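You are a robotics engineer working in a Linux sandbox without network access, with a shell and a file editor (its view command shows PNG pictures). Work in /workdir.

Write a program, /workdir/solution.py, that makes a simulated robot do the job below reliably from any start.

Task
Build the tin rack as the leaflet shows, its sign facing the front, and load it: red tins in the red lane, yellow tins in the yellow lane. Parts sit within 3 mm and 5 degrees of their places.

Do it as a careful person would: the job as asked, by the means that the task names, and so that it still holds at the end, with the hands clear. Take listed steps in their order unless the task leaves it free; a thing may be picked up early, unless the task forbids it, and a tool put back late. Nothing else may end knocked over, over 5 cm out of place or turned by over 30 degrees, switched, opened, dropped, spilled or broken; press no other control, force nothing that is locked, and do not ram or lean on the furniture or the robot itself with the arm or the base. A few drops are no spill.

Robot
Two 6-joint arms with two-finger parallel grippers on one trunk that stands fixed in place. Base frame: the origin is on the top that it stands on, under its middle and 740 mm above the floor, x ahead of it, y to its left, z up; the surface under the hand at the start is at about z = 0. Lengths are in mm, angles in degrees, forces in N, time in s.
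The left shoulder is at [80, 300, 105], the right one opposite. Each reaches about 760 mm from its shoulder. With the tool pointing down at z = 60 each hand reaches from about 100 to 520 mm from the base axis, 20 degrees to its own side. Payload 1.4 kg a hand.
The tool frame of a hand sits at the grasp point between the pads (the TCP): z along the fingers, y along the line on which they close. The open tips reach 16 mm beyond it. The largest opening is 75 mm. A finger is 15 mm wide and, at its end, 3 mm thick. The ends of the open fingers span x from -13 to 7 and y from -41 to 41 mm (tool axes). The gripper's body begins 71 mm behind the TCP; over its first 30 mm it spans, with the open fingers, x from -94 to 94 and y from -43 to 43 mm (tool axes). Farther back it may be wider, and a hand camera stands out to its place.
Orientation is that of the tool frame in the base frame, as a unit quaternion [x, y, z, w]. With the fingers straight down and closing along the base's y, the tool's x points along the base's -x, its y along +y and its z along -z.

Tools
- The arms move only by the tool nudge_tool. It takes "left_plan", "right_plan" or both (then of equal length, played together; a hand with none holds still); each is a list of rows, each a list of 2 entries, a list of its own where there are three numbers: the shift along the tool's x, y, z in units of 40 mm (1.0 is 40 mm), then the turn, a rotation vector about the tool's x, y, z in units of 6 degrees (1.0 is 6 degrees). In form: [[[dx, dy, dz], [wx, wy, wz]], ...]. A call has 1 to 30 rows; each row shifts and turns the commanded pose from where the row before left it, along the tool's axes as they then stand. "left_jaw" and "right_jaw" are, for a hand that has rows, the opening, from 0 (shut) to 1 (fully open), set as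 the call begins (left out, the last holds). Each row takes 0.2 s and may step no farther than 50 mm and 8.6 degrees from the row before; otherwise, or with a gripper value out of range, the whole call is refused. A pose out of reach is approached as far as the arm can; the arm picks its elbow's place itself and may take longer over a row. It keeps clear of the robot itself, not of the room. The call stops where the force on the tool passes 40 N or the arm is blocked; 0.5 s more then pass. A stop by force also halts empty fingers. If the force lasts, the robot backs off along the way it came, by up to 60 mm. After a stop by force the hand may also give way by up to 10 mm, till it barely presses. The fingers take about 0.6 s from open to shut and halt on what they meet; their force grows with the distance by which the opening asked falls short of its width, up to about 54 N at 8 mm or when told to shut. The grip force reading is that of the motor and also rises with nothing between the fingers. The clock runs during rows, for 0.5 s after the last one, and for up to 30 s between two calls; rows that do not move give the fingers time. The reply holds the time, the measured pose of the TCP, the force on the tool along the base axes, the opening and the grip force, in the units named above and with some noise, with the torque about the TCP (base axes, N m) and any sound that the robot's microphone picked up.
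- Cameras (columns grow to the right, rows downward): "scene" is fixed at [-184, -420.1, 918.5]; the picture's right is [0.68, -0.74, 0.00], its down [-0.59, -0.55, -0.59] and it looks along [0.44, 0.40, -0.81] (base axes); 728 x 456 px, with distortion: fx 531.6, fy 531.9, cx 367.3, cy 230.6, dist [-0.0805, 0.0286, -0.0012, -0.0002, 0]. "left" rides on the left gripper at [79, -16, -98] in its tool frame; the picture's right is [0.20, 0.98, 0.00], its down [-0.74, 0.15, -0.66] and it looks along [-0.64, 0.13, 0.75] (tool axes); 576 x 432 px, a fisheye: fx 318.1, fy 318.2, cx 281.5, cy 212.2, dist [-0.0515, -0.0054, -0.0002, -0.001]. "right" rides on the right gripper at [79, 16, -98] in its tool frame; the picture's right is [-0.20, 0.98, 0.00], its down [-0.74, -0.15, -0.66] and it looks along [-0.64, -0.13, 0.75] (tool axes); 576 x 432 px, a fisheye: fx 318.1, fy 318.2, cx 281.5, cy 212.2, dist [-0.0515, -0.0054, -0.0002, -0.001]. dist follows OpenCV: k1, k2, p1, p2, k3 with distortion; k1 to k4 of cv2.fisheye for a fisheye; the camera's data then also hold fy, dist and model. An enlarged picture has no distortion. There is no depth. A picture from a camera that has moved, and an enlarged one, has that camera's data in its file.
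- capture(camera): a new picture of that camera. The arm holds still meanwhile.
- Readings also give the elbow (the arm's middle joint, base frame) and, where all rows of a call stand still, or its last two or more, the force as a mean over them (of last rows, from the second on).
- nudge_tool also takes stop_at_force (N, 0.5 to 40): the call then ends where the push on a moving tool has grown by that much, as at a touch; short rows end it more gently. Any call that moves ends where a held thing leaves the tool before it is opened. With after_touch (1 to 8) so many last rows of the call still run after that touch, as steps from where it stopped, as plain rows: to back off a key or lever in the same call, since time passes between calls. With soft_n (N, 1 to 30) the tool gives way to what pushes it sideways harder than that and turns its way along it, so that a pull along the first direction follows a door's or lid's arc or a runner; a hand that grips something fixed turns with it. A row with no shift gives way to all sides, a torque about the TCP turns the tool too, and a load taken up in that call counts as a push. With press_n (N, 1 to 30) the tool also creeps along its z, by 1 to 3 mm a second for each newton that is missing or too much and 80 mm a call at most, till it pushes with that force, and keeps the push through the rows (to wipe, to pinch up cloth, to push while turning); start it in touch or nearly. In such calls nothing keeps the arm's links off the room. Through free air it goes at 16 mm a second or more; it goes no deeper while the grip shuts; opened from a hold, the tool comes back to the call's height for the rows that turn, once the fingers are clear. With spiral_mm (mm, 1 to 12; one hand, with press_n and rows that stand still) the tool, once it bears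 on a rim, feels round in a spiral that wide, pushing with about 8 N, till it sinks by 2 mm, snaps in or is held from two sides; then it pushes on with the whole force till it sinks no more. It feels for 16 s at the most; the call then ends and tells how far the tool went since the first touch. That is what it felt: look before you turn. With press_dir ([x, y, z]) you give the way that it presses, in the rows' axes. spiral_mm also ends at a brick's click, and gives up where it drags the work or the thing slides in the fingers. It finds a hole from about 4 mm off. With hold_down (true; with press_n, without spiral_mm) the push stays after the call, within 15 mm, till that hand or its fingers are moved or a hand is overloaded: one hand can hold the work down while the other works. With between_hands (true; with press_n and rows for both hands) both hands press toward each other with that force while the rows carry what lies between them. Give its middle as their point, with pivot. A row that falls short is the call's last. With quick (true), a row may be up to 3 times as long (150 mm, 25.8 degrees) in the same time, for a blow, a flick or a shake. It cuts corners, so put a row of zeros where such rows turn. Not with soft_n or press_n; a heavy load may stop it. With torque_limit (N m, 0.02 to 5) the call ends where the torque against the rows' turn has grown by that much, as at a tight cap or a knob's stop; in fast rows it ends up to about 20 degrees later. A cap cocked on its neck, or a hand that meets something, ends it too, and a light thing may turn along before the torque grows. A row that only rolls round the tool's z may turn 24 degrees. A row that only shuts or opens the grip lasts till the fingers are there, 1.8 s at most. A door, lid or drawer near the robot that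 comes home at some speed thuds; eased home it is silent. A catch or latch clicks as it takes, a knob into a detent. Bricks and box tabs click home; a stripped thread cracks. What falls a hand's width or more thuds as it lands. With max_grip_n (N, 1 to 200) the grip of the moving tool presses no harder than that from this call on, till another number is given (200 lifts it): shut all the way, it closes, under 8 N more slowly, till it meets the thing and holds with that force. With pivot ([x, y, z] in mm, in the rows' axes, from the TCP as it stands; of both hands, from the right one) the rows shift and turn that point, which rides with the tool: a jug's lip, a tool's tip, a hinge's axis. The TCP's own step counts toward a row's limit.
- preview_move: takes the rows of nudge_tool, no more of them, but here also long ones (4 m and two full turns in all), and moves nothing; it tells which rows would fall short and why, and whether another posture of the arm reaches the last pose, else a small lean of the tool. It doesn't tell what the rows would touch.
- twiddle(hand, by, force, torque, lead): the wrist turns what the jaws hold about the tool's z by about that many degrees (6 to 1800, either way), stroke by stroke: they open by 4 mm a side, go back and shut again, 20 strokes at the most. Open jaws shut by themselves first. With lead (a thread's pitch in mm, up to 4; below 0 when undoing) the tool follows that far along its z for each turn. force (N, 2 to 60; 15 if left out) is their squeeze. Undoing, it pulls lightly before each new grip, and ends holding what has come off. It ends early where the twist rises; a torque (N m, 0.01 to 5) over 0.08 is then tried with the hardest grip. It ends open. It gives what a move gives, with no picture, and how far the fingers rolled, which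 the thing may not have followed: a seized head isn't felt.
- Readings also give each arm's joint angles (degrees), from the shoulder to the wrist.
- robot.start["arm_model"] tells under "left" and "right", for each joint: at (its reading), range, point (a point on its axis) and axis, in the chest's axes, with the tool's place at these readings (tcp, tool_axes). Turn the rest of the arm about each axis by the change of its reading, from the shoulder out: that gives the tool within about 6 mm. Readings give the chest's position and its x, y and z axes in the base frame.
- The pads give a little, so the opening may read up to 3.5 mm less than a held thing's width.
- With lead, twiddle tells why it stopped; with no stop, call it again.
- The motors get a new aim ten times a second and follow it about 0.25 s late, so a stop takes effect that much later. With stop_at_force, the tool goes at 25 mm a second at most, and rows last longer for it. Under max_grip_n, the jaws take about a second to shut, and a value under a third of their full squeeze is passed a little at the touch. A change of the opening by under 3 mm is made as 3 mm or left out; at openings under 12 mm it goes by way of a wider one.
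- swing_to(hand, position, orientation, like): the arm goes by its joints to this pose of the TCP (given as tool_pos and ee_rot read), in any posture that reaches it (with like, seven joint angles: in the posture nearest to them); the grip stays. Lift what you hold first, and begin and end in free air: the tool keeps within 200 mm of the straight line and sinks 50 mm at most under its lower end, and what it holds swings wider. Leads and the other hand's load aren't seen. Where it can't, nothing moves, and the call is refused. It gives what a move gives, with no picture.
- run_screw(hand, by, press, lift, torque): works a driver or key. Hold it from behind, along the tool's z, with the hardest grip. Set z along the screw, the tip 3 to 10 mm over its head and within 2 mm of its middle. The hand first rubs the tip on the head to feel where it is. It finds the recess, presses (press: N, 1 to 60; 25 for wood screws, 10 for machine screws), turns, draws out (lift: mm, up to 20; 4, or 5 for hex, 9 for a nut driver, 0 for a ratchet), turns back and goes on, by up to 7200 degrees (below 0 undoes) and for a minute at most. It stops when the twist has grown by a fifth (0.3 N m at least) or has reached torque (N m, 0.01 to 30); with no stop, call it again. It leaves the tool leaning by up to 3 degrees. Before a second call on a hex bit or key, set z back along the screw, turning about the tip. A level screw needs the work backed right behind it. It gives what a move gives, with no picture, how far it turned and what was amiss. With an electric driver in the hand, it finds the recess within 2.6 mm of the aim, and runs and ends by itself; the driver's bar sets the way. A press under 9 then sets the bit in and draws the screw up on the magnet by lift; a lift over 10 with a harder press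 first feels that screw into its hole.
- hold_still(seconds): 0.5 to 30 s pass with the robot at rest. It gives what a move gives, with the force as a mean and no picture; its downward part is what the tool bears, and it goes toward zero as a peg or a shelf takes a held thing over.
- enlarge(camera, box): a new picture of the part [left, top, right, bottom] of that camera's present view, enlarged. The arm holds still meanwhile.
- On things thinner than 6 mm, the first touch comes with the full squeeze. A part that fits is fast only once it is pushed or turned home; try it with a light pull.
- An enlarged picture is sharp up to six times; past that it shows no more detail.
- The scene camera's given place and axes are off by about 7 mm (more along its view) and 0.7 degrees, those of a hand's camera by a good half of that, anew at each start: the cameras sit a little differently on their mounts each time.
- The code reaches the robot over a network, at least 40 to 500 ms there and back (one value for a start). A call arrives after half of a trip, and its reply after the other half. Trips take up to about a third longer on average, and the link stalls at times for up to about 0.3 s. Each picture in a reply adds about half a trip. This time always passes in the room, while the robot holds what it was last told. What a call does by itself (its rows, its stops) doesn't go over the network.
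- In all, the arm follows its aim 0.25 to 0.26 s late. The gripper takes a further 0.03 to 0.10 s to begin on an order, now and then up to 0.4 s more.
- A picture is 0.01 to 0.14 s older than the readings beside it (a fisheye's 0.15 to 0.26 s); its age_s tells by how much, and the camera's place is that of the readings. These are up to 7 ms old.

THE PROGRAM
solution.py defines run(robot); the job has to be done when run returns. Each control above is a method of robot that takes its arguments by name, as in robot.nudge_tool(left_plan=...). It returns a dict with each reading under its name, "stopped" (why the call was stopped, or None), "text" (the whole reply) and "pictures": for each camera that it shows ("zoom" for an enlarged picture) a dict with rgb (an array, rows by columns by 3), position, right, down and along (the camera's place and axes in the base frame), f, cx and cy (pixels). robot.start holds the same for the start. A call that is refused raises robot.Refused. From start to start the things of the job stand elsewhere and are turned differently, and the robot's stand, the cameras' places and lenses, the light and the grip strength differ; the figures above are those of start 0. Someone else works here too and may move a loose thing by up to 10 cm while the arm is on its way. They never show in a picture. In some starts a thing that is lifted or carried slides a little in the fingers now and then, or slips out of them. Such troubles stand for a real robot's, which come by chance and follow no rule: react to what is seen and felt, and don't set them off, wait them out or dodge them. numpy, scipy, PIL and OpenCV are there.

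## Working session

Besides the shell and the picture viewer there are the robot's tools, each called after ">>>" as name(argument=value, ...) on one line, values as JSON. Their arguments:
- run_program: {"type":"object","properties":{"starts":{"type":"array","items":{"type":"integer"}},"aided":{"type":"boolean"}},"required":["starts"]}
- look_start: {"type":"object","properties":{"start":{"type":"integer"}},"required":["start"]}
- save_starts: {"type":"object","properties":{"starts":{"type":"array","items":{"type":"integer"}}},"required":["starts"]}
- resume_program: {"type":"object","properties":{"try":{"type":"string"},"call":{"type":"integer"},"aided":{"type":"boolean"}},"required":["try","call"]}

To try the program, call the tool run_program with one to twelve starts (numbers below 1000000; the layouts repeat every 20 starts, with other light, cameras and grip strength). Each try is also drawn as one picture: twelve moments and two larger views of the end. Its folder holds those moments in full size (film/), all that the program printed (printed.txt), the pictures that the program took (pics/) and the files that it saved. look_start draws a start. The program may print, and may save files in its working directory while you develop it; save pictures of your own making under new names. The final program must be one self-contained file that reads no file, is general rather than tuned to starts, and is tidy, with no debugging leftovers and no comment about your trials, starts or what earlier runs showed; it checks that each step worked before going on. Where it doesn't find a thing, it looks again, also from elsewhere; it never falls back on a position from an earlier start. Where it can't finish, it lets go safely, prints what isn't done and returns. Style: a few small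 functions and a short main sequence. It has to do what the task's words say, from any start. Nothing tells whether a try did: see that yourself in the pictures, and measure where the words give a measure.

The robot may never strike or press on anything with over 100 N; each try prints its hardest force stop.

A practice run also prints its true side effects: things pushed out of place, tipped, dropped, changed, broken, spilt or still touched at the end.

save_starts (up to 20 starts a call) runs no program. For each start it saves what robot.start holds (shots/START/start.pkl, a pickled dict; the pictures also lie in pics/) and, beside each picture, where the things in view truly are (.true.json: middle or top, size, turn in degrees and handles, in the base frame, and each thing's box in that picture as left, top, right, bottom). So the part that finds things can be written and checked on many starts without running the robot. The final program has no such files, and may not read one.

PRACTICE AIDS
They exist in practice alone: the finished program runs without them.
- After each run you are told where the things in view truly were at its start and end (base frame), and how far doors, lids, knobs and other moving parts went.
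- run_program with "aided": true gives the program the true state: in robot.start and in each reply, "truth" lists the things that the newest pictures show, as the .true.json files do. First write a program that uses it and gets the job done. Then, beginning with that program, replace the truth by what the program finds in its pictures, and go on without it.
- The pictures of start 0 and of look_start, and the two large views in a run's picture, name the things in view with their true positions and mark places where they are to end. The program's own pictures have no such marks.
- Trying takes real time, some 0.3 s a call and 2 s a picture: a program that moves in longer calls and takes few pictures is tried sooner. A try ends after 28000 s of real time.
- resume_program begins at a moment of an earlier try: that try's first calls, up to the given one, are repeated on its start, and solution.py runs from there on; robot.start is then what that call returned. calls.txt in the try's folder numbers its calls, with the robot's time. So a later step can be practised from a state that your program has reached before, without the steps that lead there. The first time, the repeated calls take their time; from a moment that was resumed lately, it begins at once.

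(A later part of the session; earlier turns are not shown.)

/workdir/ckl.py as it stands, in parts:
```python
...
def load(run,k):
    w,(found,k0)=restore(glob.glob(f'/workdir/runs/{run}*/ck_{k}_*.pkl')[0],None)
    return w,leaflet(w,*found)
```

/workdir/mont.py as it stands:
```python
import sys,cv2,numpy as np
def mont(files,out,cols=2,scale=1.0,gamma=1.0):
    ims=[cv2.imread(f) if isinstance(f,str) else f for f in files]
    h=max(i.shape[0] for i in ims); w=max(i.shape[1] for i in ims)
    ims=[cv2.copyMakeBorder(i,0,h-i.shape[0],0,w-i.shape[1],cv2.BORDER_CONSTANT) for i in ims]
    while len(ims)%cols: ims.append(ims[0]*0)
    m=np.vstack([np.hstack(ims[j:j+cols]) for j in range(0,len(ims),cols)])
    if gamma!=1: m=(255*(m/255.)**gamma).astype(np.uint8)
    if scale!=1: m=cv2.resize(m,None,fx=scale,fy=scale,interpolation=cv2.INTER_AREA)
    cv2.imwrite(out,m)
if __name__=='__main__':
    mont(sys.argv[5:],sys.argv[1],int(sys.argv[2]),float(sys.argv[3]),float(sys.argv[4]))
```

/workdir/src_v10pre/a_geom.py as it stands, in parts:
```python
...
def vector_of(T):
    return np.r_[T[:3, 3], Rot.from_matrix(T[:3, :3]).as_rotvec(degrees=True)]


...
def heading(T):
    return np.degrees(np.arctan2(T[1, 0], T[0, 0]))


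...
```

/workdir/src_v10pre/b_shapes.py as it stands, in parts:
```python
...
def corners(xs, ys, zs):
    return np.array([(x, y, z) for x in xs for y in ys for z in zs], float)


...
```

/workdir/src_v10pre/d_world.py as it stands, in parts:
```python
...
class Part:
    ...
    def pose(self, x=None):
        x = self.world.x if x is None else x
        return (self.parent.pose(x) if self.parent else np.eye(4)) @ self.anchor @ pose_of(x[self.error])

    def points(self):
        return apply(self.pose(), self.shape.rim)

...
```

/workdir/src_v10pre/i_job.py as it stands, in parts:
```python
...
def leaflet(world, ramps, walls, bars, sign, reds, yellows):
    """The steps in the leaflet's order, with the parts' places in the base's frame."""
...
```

```bash
cd /workdir; echo ----; cat signtest.py; echo ----; cat var.py; echo ----; cat t27.py; echo ---; cat t23.py; echo ---; cat v/runs.txt; echo; cat ckl.py; cat signset.py
```

```text
----
# replay of the held-sign checks; argv[1] = python snippet with variant, argv[2] = prior errors
import sys
exec(open('/workdir/ckl.py').read())
from multiprocessing import Pool
np.set_printoptions(precision=1,suppress=True,linewidth=170)
SET=pickle.load(open('/workdir/v/signset.pkl','rb'))
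exec(sys.argv[1])
ERR=eval(sys.argv[2]) if len(sys.argv)>2 else [(0,0,0)]
def check_grip(*a): pass
def job(a):
    run,err=a; d=SET[run]
    w,steps=load('048_start107' if run=='047_start107' else run,7); sign=steps[7].part; L,R=w.arms
    L.opening=2.2; L.shape=hand_shape(2); R.shape=hand_shape(75); L.note=None
    queue={}
    def snap(self,points=None):
        p=Picture(queue[self.side],self); self.moved_to(p.pose@inv(self.mount)); return p
    Arm.snap=snap
    def both(pair):
        queue.update(right=pair[0],left=pair[1]); return R.snap(),L.snap()
    a,b=both(d['pairs'][0])
    if run=='047_start107':
        w.base.put(shift(286,19,0)@turn(Z,-78),ON_TABLE); sign.known=False; w.see(w.base,a,b,doubts=[ON_TABLE])
    tools=[shift(*d['pos'])@turn(Z,s)@DOWN for s in (0,180)]
    tool=min(tools,key=lambda t:abs(wrap(heading(L.pose()@inv(t))-heading(w.base.pose()))))
    E=shift(z=31)@shift(err[0],0,err[1])@turn(Y,err[2])@shift(z=-31)
    sign.put(L.pose()@inv(tool)@E,(2,.6,2,.7,1.5,.7),L); hist=[]; lost=0
    for pair in d['pairs']:
        both(pair)
        try: check_held(L,sign)
        except Mishap: lost+=1
        hist.append(vector_of(tool@inv(L.pose())@sign.pose())[[0,2,4]])
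    return run,err,np.array(hist),vector_of(inv(w.base.pose()@shift(0,SIGN_Y,TOP-9.5))@sign.pose()),lost,d['seated']
if __name__=='__main__':
    with Pool(2) as pool: Rs=pool.map(job,[(r,e) for e in ERR for r in SET])
    for e in ERR:
        rs=[r for r in Rs if r[1]==e]; H=np.vstack([r[2] for r in rs]); S=np.array([r[3] for r in rs if r[5]])
        bad=lambda r: abs(r[2][:,0]).max()>4.5 or abs(r[2][:,1]).max()>4.5 or r[4] or (r[5] and abs(r[3][[0,2]]).max()>3)
        print('prior error',e,'runs',len(rs),'bad',sum(map(bool,map(bad,rs))),'in hand median abs',np.median(abs(H),0).round(2).tolist(),'seated mean',S.mean(0).round(2).tolist(),'rms',S.std(0).round(2).tolist())
        for r in rs:
            if bad(r) and not os.environ.get('Q'): print('   ',r[0],' '.join(str(h) for h in r[2][:5]),'lost',r[4],'seat',r[3] if r[5] else '')
----
def gate():
    global likeness
    SIGN.painted=np.inf; old=likeness
    likeness=lambda rgb,c: old(rgb,c)*(rgb.max(-1)>10)
def dense(n=4):
    e=SIGN.edges; cross=e[abs(e[:,4])>0.9]; rest=e[abs(e[:,4])<=0.9]
    SIGN.edges=np.vstack([rest]+[cross+np.r_[0,y,np.zeros(10)] for y in np.linspace(-0.6,0.6,n)])
def floor(y=0.3,r=0.4):
    learn=World.learn
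    def f(self,eye,thing,fit):
        global FIT_FLOOR
        old=FIT_FLOOR
        if thing.shape is SIGN: FIT_FLOOR=np.diag([0.1,y,0.1,r,0.04,r/3])**2
        learn(self,eye,thing,fit); FIT_FLOOR=old
    World.learn=f
def loosen(y=0.3,r=0.4):
    measure=World.measure; expect=World.expect
    def e(self,eye,thing):
        M,c=expect(self,eye,thing)
        if thing.shape is SIGN: c=c+np.diag([0,y,0,r,0,r/3])**2
        return M,c
    World.expect=e
----
exec(open('/workdir/ckl.py').read())
np.set_printoptions(precision=0,suppress=True,linewidth=170)
for run,pose in (('048_start111',(330,28,0)),('048_start107',(300,30,7)),('046_start95',None)):
    w,steps=load(run,0); base=w.base
    if pose: base.put(shift(*pose[:2])@turn(Z,pose[2]),ON_TABLE)
    wanted=wrap(-90-heading(base.pose()))
    tools=[shift(z=TOP+10)@turn(Z,side)@DOWN for side in (90,-90)]
    for how in product((26,38,55,75),w.arms,tools):
        room,way,arm,tool=turning_way(base,wanted,*how)
        if room>-15:
            ob=Obstacles(arm,[base,arm.other],floor=-99); Q=np.array([arm.joints(T@tool) for T in way]); r=[room_of(q) for q in Q]; g=[ob.gap(T,BASE.rim) for T in way]
            print(run,how[0],arm.side,'%.1f'%room,'spot',way[8][:2,3],'home',way[-1][:2,3],'reach %.1f at'%min(r),np.argmin(r),Q[np.argmin(r)],'gap %.1f at'%min(g),np.argmin(g),'home gap %.1f'%g[-1])
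---
exec(open('ckl.py').read())
import time
def travel(eye,q,**k): eye.q=q
for run in sys.argv[1:]:
    w,steps=load(run,7); st=steps[7]; t0=time.time()
    grip=choose_grip(st.arm,st.part,st.seats); watch(st.part,grip); eye=grip.arm.other
    T=w.base.pose()@grip.seat.pose; c=inv(T)@eye.camera(); v=c[:3,3]-[0,0,18]
    out=[]
    for z in (0,14):
        U=shift(z=z)@T; hand=hand_shape(3); working=limbs(grip.arm.side,joints_for(grip.arm.side,U@grip.tool)[0])
        solids=[(o.pose(),pl,0.) for o in w.parts if o.known and o is not st.part for pl in o.shape.solids]+[(U@grip.tool,pl,1.5) for pl in hand.solids]+[(np.eye(4),pl,0.) for pl in working]+[(eye.pose(),pl,1.5) for pl in hand_shape(75).solids]
        C=inv(eye.camera()); out+=[len(seen_edges(eye.lens,SIGN,C@U,[(C@a,b,m) for a,b,m in solids])),round(blur_of(eye.lens,eye.camera(),SIGN,U,solids),2)]
    print(run,'base',vector_of(w.base.pose())[[0,1,5]].round(),'cam',eye.camera()[:3,3].round(),'off-plane %.0f dist %.0f'%(np.degrees(np.arcsin(-v[1]/np.linalg.norm(v))),np.linalg.norm(v)),out,'base blur %.2f'%blur_of(eye.lens,eye.camera(),BASE,w.base.pose(),[s for s in solids]),'%.1fs'%(time.time()-t0),flush=True)
---
046_start92 046_start93 046_start94 046_start95 046_start96 046_start97 046_start98 046_start99 046_start100 046_start110 048_start107 048_start111 041_start87 041_start88 041_start89 039_start61 039_start62 039_start63 039_start64 039_start65 039_start66

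# load core + dev helpers offline; world(run,k) restores a checkpoint
import os,glob,sys
os.environ['OMP_NUM_THREADS']='1'
src=''.join(open(f).read() for f in sorted(glob.glob('/workdir/src/[a-x]_*.py')))+'\n'+open('/workdir/devrun.py').read().replace("open('log.txt','w')","open('/dev/null','w')")
exec(compile(src,'all','exec'))
World.measure=_measure
def load(run,k):
    w,(found,k0)=restore(glob.glob(f'/workdir/runs/{run}*/ck_{k}_*.pkl')[0],None)
    return w,leaflet(w,*found)
# collect (watcher, own) picture pairs of the first sign grip of each dev run
import re,glob,pickle,numpy as np
out={}
for run in sorted(glob.glob('runs/039_*')+glob.glob('runs/041_*')+glob.glob('runs/046_*')+glob.glob('runs/048_*')):
    if not glob.glob(run+'/ck_7_*'): continue
    t=open(run+'/log.txt').read().split('== checkpoint 7 ')[1].split('== checkpoint')[0]
    m=re.search(r'grip sign \S+ \[(.*?)\] \[(.*?)\].*(left|right)',t)
    if not m or 'rise' not in t or m[3]!='left': print('skip',run); continue
    t=t.split('rise')[1].split('MISHAP')[0]; rel="'left_jaw': 0.2" in t; t=t.split("'left_jaw': 0.2")[0]
    pics=[]; tags=[]
    for l in t.split('\n'):
        k=re.match(r'  o(\d+) (\w) base',l)
        if k and not (pics and pics[-1][0]==k[2]):
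            d=pickle.load(open(f'{run}/m{k[1]}_0.pkl','rb'))['pic']; pics.append((k[2],d)); tags.append('')
        if l.startswith('seen'): tags[-1]=l
    if 'MISHAP' in t or not all(s=='rl'[i%2] for i,(s,d) in enumerate(pics)): print('odd',run); continue
    out[run[5:]]=dict(pos=np.array(m[1].split(),float),axis=np.array(m[2].split(),float),pairs=[(pics[i][1],pics[i+1][1]) for i in range(0,len(pics)-1,2)],seated=rel and '039_start69' not in run)
    0 and print(run[5:],len(pics)//2,m[1].split(),m[2].split()[0],tags[-1])
import json,cv2
P='runs/047_start107/pics/'
def pic(n):
    d=json.load(open(P+n+'.json')); d['rgb']=cv2.imread(P+n+'.png')[...,::-1].copy(); return d
out['047_start107']=dict(pos=np.array([-16,0,31.]),axis=np.array([0,0,-1.]),seated=False,pairs=[(pic(a),pic(b)) for a,b in [('408_zoom','409_left'),('414_zoom','415_left'),('418_zoom','419_left'),('421_zoom','422_left'),('431_zoom','432_left')]])
pickle.dump(out,open('v/signset.pkl','wb'))
```

```bash
cd /workdir; ls runs | tail -40; cat dryall.sh; cat dry.py; cat build.py
```

```text
041_start76
041_start77
041_start78
041_start79
041_start80
041_start87
041_start88
041_start89
041_start90
042_start90
043_start74
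044_start74
044_start90
045_start74
046_start100
046_start110
046_start114
046_start117
046_start92
046_start93
046_start94
046_start95
046_start96
046_start97
046_start98
046_start99
047_start101
047_start102
047_start103
047_start104
047_start105
047_start106
047_start107
047_start108
047_start109
047_start111
047_start112
047_start113
048_start107
048_start111
export OMP_NUM_THREADS=1 OPENBLAS_NUM_THREADS=1
timeout 560 python3 dry.py 15,0,1,2,3,4,5,6,7,8 > /tmp/d1.txt 2>&1 &
timeout 560 python3 dry.py 9,10,11,12,13,14,16,17,18,19 > /tmp/d2.txt 2>&1; wait; cat /tmp/d1.txt /tmp/d2.txt | uniq
# kinematic dry run of the whole flow on true layouts (no pictures): finds planning failures
from devlib import *
import json,traceback
VERB=os.environ.get('V')
core.log=lambda *a: print('     ',*a) if VERB and a[0] not in('hover','change','entry','felt','seen','home?','lag') else None
core.trouble=lambda step,m: (print('    MISHAP',step.part.shape.name,m), (_ for _ in ()).throw(KeyboardInterrupt()) if R.bump() else None)
class Robot:
    Refused=ZeroDivisionError
    def __init__(s,start):
        s.start=start; s.t=0; s.calls=0; s.pics=0; s.T={}; s.gap={'left':75,'right':75}; s.n=0; s.thick=0; s.mingap=99
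        for side in s.gap:
            T=shift(*start[side+'_tool_pos']); T[:3,:3]=Rot.from_quat(start[side+'_ee_rot']).as_matrix(); s.T[side]=T
    def bump(s): s.n+=1; return s.n>4
    def nudge_tool(s,**k):
        for side in s.gap:
            for r in k.get(side+'_plan',[]):
                v=np.r_[np.array(r[0])*40,np.array(r[1])*6]; assert np.linalg.norm(v[:3])<50 and np.linalg.norm(v[3:])<8.6,v
                s.T[side]=s.T[side]@pose_of(v); s.t+=0.2
            if side+'_jaw' in k: s.gap[side]=k[side+'_jaw']*75 or s.thick-1
        s.t+=0.8; s.calls+=1; r={'stopped':None,'text':''}
        for side in s.gap: r.update({side+'_tool_pos':s.T[side][:3,3],side+'_ee_rot':Rot.from_matrix(s.T[side][:3,:3]).as_quat(),side+'_finger_gap':s.gap[side],side+'_wrist_force':[0,0,0]})
        return r
    def preview_move(s,**k): s.t+=0.3; return {'text':''}
def snap(self,points=None): R.pics+=1; R.t+=0.4; return self.lens
core.friction_at=lambda q: 0*q
Arm.snap=snap; World.see=lambda *a,**k: True
_pick=core.pick
def pick(part,*a): R.thick=part.shape.thickness; return _pick(part,*a)
core.pick=pick
def spot(parts,picture):
    arm=picture.eye
    for T in TRUTH.get(parts[0].shape,[]):
        missing=[p for p in parts if not p.known]; w=arm.world
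        if missing and arm.lens.shows(apply(inv(arm.camera()),apply(T,parts[0].shape.rim))).mean()>0.9 and all(np.linalg.norm((p.pose()-T)[:2,3])>30 for p in w.parts if p.known and p.shape is parts[0].shape): missing[0].put(T,np.ones(6))
core.spot=spot
def locate(part,picture,guesses,grace=0):
    c=inv(part.pose())@picture.eye.camera(); return True
core.locate=locate
_travel=core.travel
def travel(arm,*a,**k):
    t0=time.process_time(); r=_travel(arm,*a,**k); dt=time.process_time()-t0
    if dt>2: print('    slow travel',round(dt,1),arm.load and arm.load.shape.name)
core.travel=travel
def layout(s):
    things={}
    for f in glob.glob(f'/workdir/shots/{s}/**/*.true.json',recursive=True):
        t=json.load(open(f)); t=t.get('things',t) if isinstance(t,dict) else t
        for x in t: things[(x['name'],tuple(x['centre']))]=x
    out={}
    for x in things.values():
        sh,T=truth_pose(x)
        if sh: out.setdefault(sh,[]).append(T)
    out[KIT]=[out[SIGN][0]@shift(0,115,-9)]
    return out
if __name__=='__main__':
  for s in map(int,sys.argv[1].split(',')):
    TRUTH=layout(s); R=Robot(pickle.load(open(f'/workdir/shots/{s}/start.pkl','rb'))); t0=time.process_time()
    try: core.run(R); msg='ok'
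    except (Mishap,KeyboardInterrupt) as e: msg='FAIL '+repr(e)+' '+' > '.join(f.name for f in traceback.extract_tb(e.__traceback__))
    print(s,msg,'sim',round(R.t),'calls',R.calls,'pics',R.pics,'cpu',round(time.process_time()-t0),flush=True)
import sys,glob,re
parts=sorted(f for f in glob.glob('/workdir/src/[a-x]_*.py'))
s=''.join(open(f).read() for f in parts)
open('/workdir/core.py','w').write(s)
if sys.argv[1:]==['final']:
    s=''.join(l for l in s.splitlines(True) if not re.match(r'\s*(if .*: )?log\(',l))
    assert not re.search(r'(?<![\w.])(log|trouble)\(',s)
else:
    for extra in sys.argv[1:]: s+='\n'+open(extra).read()
open('/workdir/solution.py','w').write(s)
```

```bash
cd /workdir; export OMP_NUM_THREADS=1; (python3 t27.py > /tmp/t27.txt 2>&1 &) ; python3 t23.py 046_start92 046_start93 046_start94 046_start95 048_start107 048_start111; sleep 5; cat /tmp/t27.txt; ls runs/048_start111 | grep -v '^[om][0-9]' | head -40; ls shots/11/*
```

```text
046_start92 base [296. 113. -95.] cam [  49. -169.  258.] off-plane 16 dist 393 [30, np.float64(4.86), 82, np.float64(3.08)] base blur 0.96 2.7s
046_start93 base [263.  27. -87.] cam [ 138. -268.  227.] off-plane 5 dist 349 [30, np.float64(4.81), 64, np.float64(3.92)] base blur 0.82 1.7s
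046_start94 base [355. -16. -85.] cam [ 150. -377.  268.] off-plane 16 dist 435 [32, np.float64(4.1), 85, np.float64(3.08)] base blur 0.95 1.8s
046_start95 base [303.  44. -90.] cam [ 147. -279.  239.] off-plane 7 dist 386 [30, np.float64(4.8), 64, np.float64(4.0)] base blur 0.86 1.9s
048_start107 base [302.  52. -90.] cam [ 109. -230.  294.] off-plane 12 dist 393 [30, np.float64(4.84), 64, np.float64(3.81)] base blur 0.85 2.2s
048_start111 base [327. -29. -79.] cam [ 218. -393.  287.] off-plane 9 dist 426 [30, np.float64(4.85), 64, np.float64(3.93)] base blur 0.94 1.4s
048_start111 26 right -14.3 spot [300.  63.] home [300.  73.] reach 4.3 at 10 [57. 52. 45. 84.  1.  5.] gap -7.3 at 7 home gap 8.6
048_start111 38 right -4.6 spot [200.   3.] home [300.  73.] reach 4.4 at 24 [ 53.  48.  49.  84.   1. -51.] gap 3.4 at 23 home gap 8.6
048_start107 26 right -4.4 spot [220.  40.] home [300.  50.] reach 12.9 at 24 [ 51.  42.  62.  75.   0. -49.] gap 2.6 at 11 home gap 36.0
048_start107 38 right -5.4 spot [220.  40.] home [300.  50.] reach 10.1 at 24 [ 51.  42.  59.  78.   0. -49.] gap 2.6 at 11 home gap 36.0
048_start107 55 right 0.5 spot [260.  50.] home [300.  50.] reach 6.0 at 24 [ 51.  43.  54.  82.   0. -49.] gap 9.9 at 10 home gap 36.0
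046_start95 26 right -6.5 spot [220.  31.] home [300.  41.] reach 15.2 at 24 [ 50.  40.  65.  73.   1. -51.] gap 0.5 at 11 home gap 33.3
046_start95 38 right -4.2 spot [220.  41.] home [300.  41.] reach 12.5 at 24 [ 50.  40.  62.  76.   1. -51.] gap 3.8 at 14 home gap 33.3
046_start95 55 right 0.2 spot [220.  41.] home [300.  41.] reach 8.4 at 24 [ 50.  40.  58.  80.   1. -51.] gap 9.6 at 11 home gap 33.3
calls.txt
ck_0_38.pkl
ck_10_406.pkl
ck_11_440.pkl
ck_12_468.pkl
ck_13_493.pkl
ck_14_522.pkl
ck_1_111.pkl
ck_2_146.pkl
ck_3_177.pkl
ck_4_214.pkl
ck_5_245.pkl
ck_6_281.pkl
ck_7_311.pkl
ck_8_346.pkl
ck_9_377.pkl
film
film.png
log.txt
pics
printed.txt
solution.py
shots/11/start.pkl

shots/11/pics:
000_left.json
000_left.png
000_left.true.json
000_right.json
000_right.png
000_right.true.json
000_scene.json
000_scene.png
000_scene.true.json
```

```bash
cd /workdir; cat > tplan.py <<'EOF'
# top view of a checkpoint's world
exec(open('/workdir/ckl.py').read())
def draw(w,extra=(),name='v/top.png'):
    im=np.full((760,1300,3),255,np.uint8)
    uv=lambda p:(np.c_[650-p[:,1],700-p[:,0]]).astype(np.int32)
    def poly(p,c,t=1): cv2.polylines(im,[cv2.convexHull(uv(p))],True,c,t)
    for p in w.parts:
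        if p.known: poly(p.points(),{'base':(255,0,0),'ramp':(0,80,160),'red tin':(0,0,255),'yellow tin':(0,200,200)}.get(p.shape.name,(0,150,0)),2)
    for xs,ys in (((20,134),(250,362)),((20,134),(-250,-362)),((-50,35),(-60,60)),((w.leaflet[0],690),(w.leaflet[1]-240,w.leaflet[1]+240))): poly(corners(xs,ys,[0]),(0,0,0))
    for p,c in extra: poly(p,c)
    for x in range(0,700,100): cv2.putText(im,str(x),(0,700-x),0,.4,(0,0,0))
    for y in range(-600,700,100): cv2.putText(im,str(y),(650-y,750),0,.4,(0,0,0))
    cv2.imwrite(name,im)
if __name__=='__main__':
    w,steps=load(sys.argv[1],0)
    draw(w)
    for p in w.parts: print(p.shape.name,vector_of(p.pose()).round()[:3],round(heading(p.pose())))
EOF
python3 tplan.py 048_start111; python3 mont.py v/m.png 1 1.6 0.9 shots/11/pics/000_scene.png; grep -n "turn\|^base" runs/048_start111/log.txt | head -40
```

```text
base [374.  44.  -0.] 91
parts board [305. 319.   0.] -1
sign [304. 204.   9.] -1
cross bar [304. 250.   9.] -1
cross bar [305. 296.   9.] -1
wall [305. 342.   9.] -1
wall [306. 388.   9.] -1
wall [306. 434.   9.] -1
ramp [ 330. -389.    9.] 6
ramp [ 163. -110.    3.] 77
red tin [ 351. -197.   36.] 87
red tin [ 262. -193.   36.] 87
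red tin [ 441. -206.   36.] 88
yellow tin [ 257. -294.   36.] 87
yellow tin [ 344. -302.   36.] 87
yellow tin [ 435. -306.   36.] 87
69:base [374.14  44.23  -0.13  -0.03   0.04  90.72]
86:turn 1.9 0 [220.    19.23  55.  ] [330.    29.23  -2.  ] left
96:base [373.74  44.22  56.61  -0.25  -0.17  90.84] [-0.17 -0.34  0.1  -0.16  0.02 -0.15]
98:base [216.49  18.49  56.73   0.09  -0.03  90.24] [ 0.21 -0.31  0.2  -0.43  0.01 -0.2 ]
100:base [222.01  22.05  57.14  -0.13  -0.21  60.93] [-0.13 -0.09  0.12 -0.58 -0.12 -0.1 ]
102:base [220.93  19.61  56.7   -0.27  -0.34  22.94] [-0.18  0.07  0.06 -0.52 -0.29 -0.05]
104:base [240.85  20.42  55.05  -0.47  -0.01   0.09] [-0.12  0.25 -0.28 -0.16 -0.14  0.07]
106:base [329.72  28.31  56.65  -0.29  -0.02   0.4 ] [-0.14  0.22 -0.13 -0.23 -0.02  0.05]
108:base [330.55  26.55   3.18  -0.62  -0.17   0.33] [-0.14  0.22 -0.13 -0.23 -0.02  0.05]
113:turn -2.8 -78 [200.     3.09  55.  ] [330.   -26.91  -2.  ] left
122:base [330.36  27.64  52.22   0.17   0.6    0.11] [ 0.06 -0.79  0.38 -0.32  0.07  0.23]
124:base [197.12  -0.41  55.91  -0.53   0.8    0.2 ] [ 0.1  -1.01  0.83 -0.46  0.72  0.15]
126:base [201.18   4.28  56.5   -0.43  -0.08 -25.53] [-0.21 -0.66  0.58 -0.33  0.82  0.09]
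128:base [198.72   2.01  55.58  -0.5   -0.02 -58.58] [-0.21 -0.57  0.53 -0.19  1.03 -0.01]
130:base [222.05  -1.14  57.8   -0.45   0.37 -78.45] [-0.13 -0.15  0.44 -0.64  1.39 -0.05]
132:base [329.79 -27.25  56.31  -0.19  -0.22 -78.45] [-0.19 -0.02  0.34 -0.57  1.44  0.07]
134:base [329.76 -29.34   4.81  -0.29  -0.49 -78.33] [-0.19 -0.02  0.34 -0.57  1.44  0.07]
```

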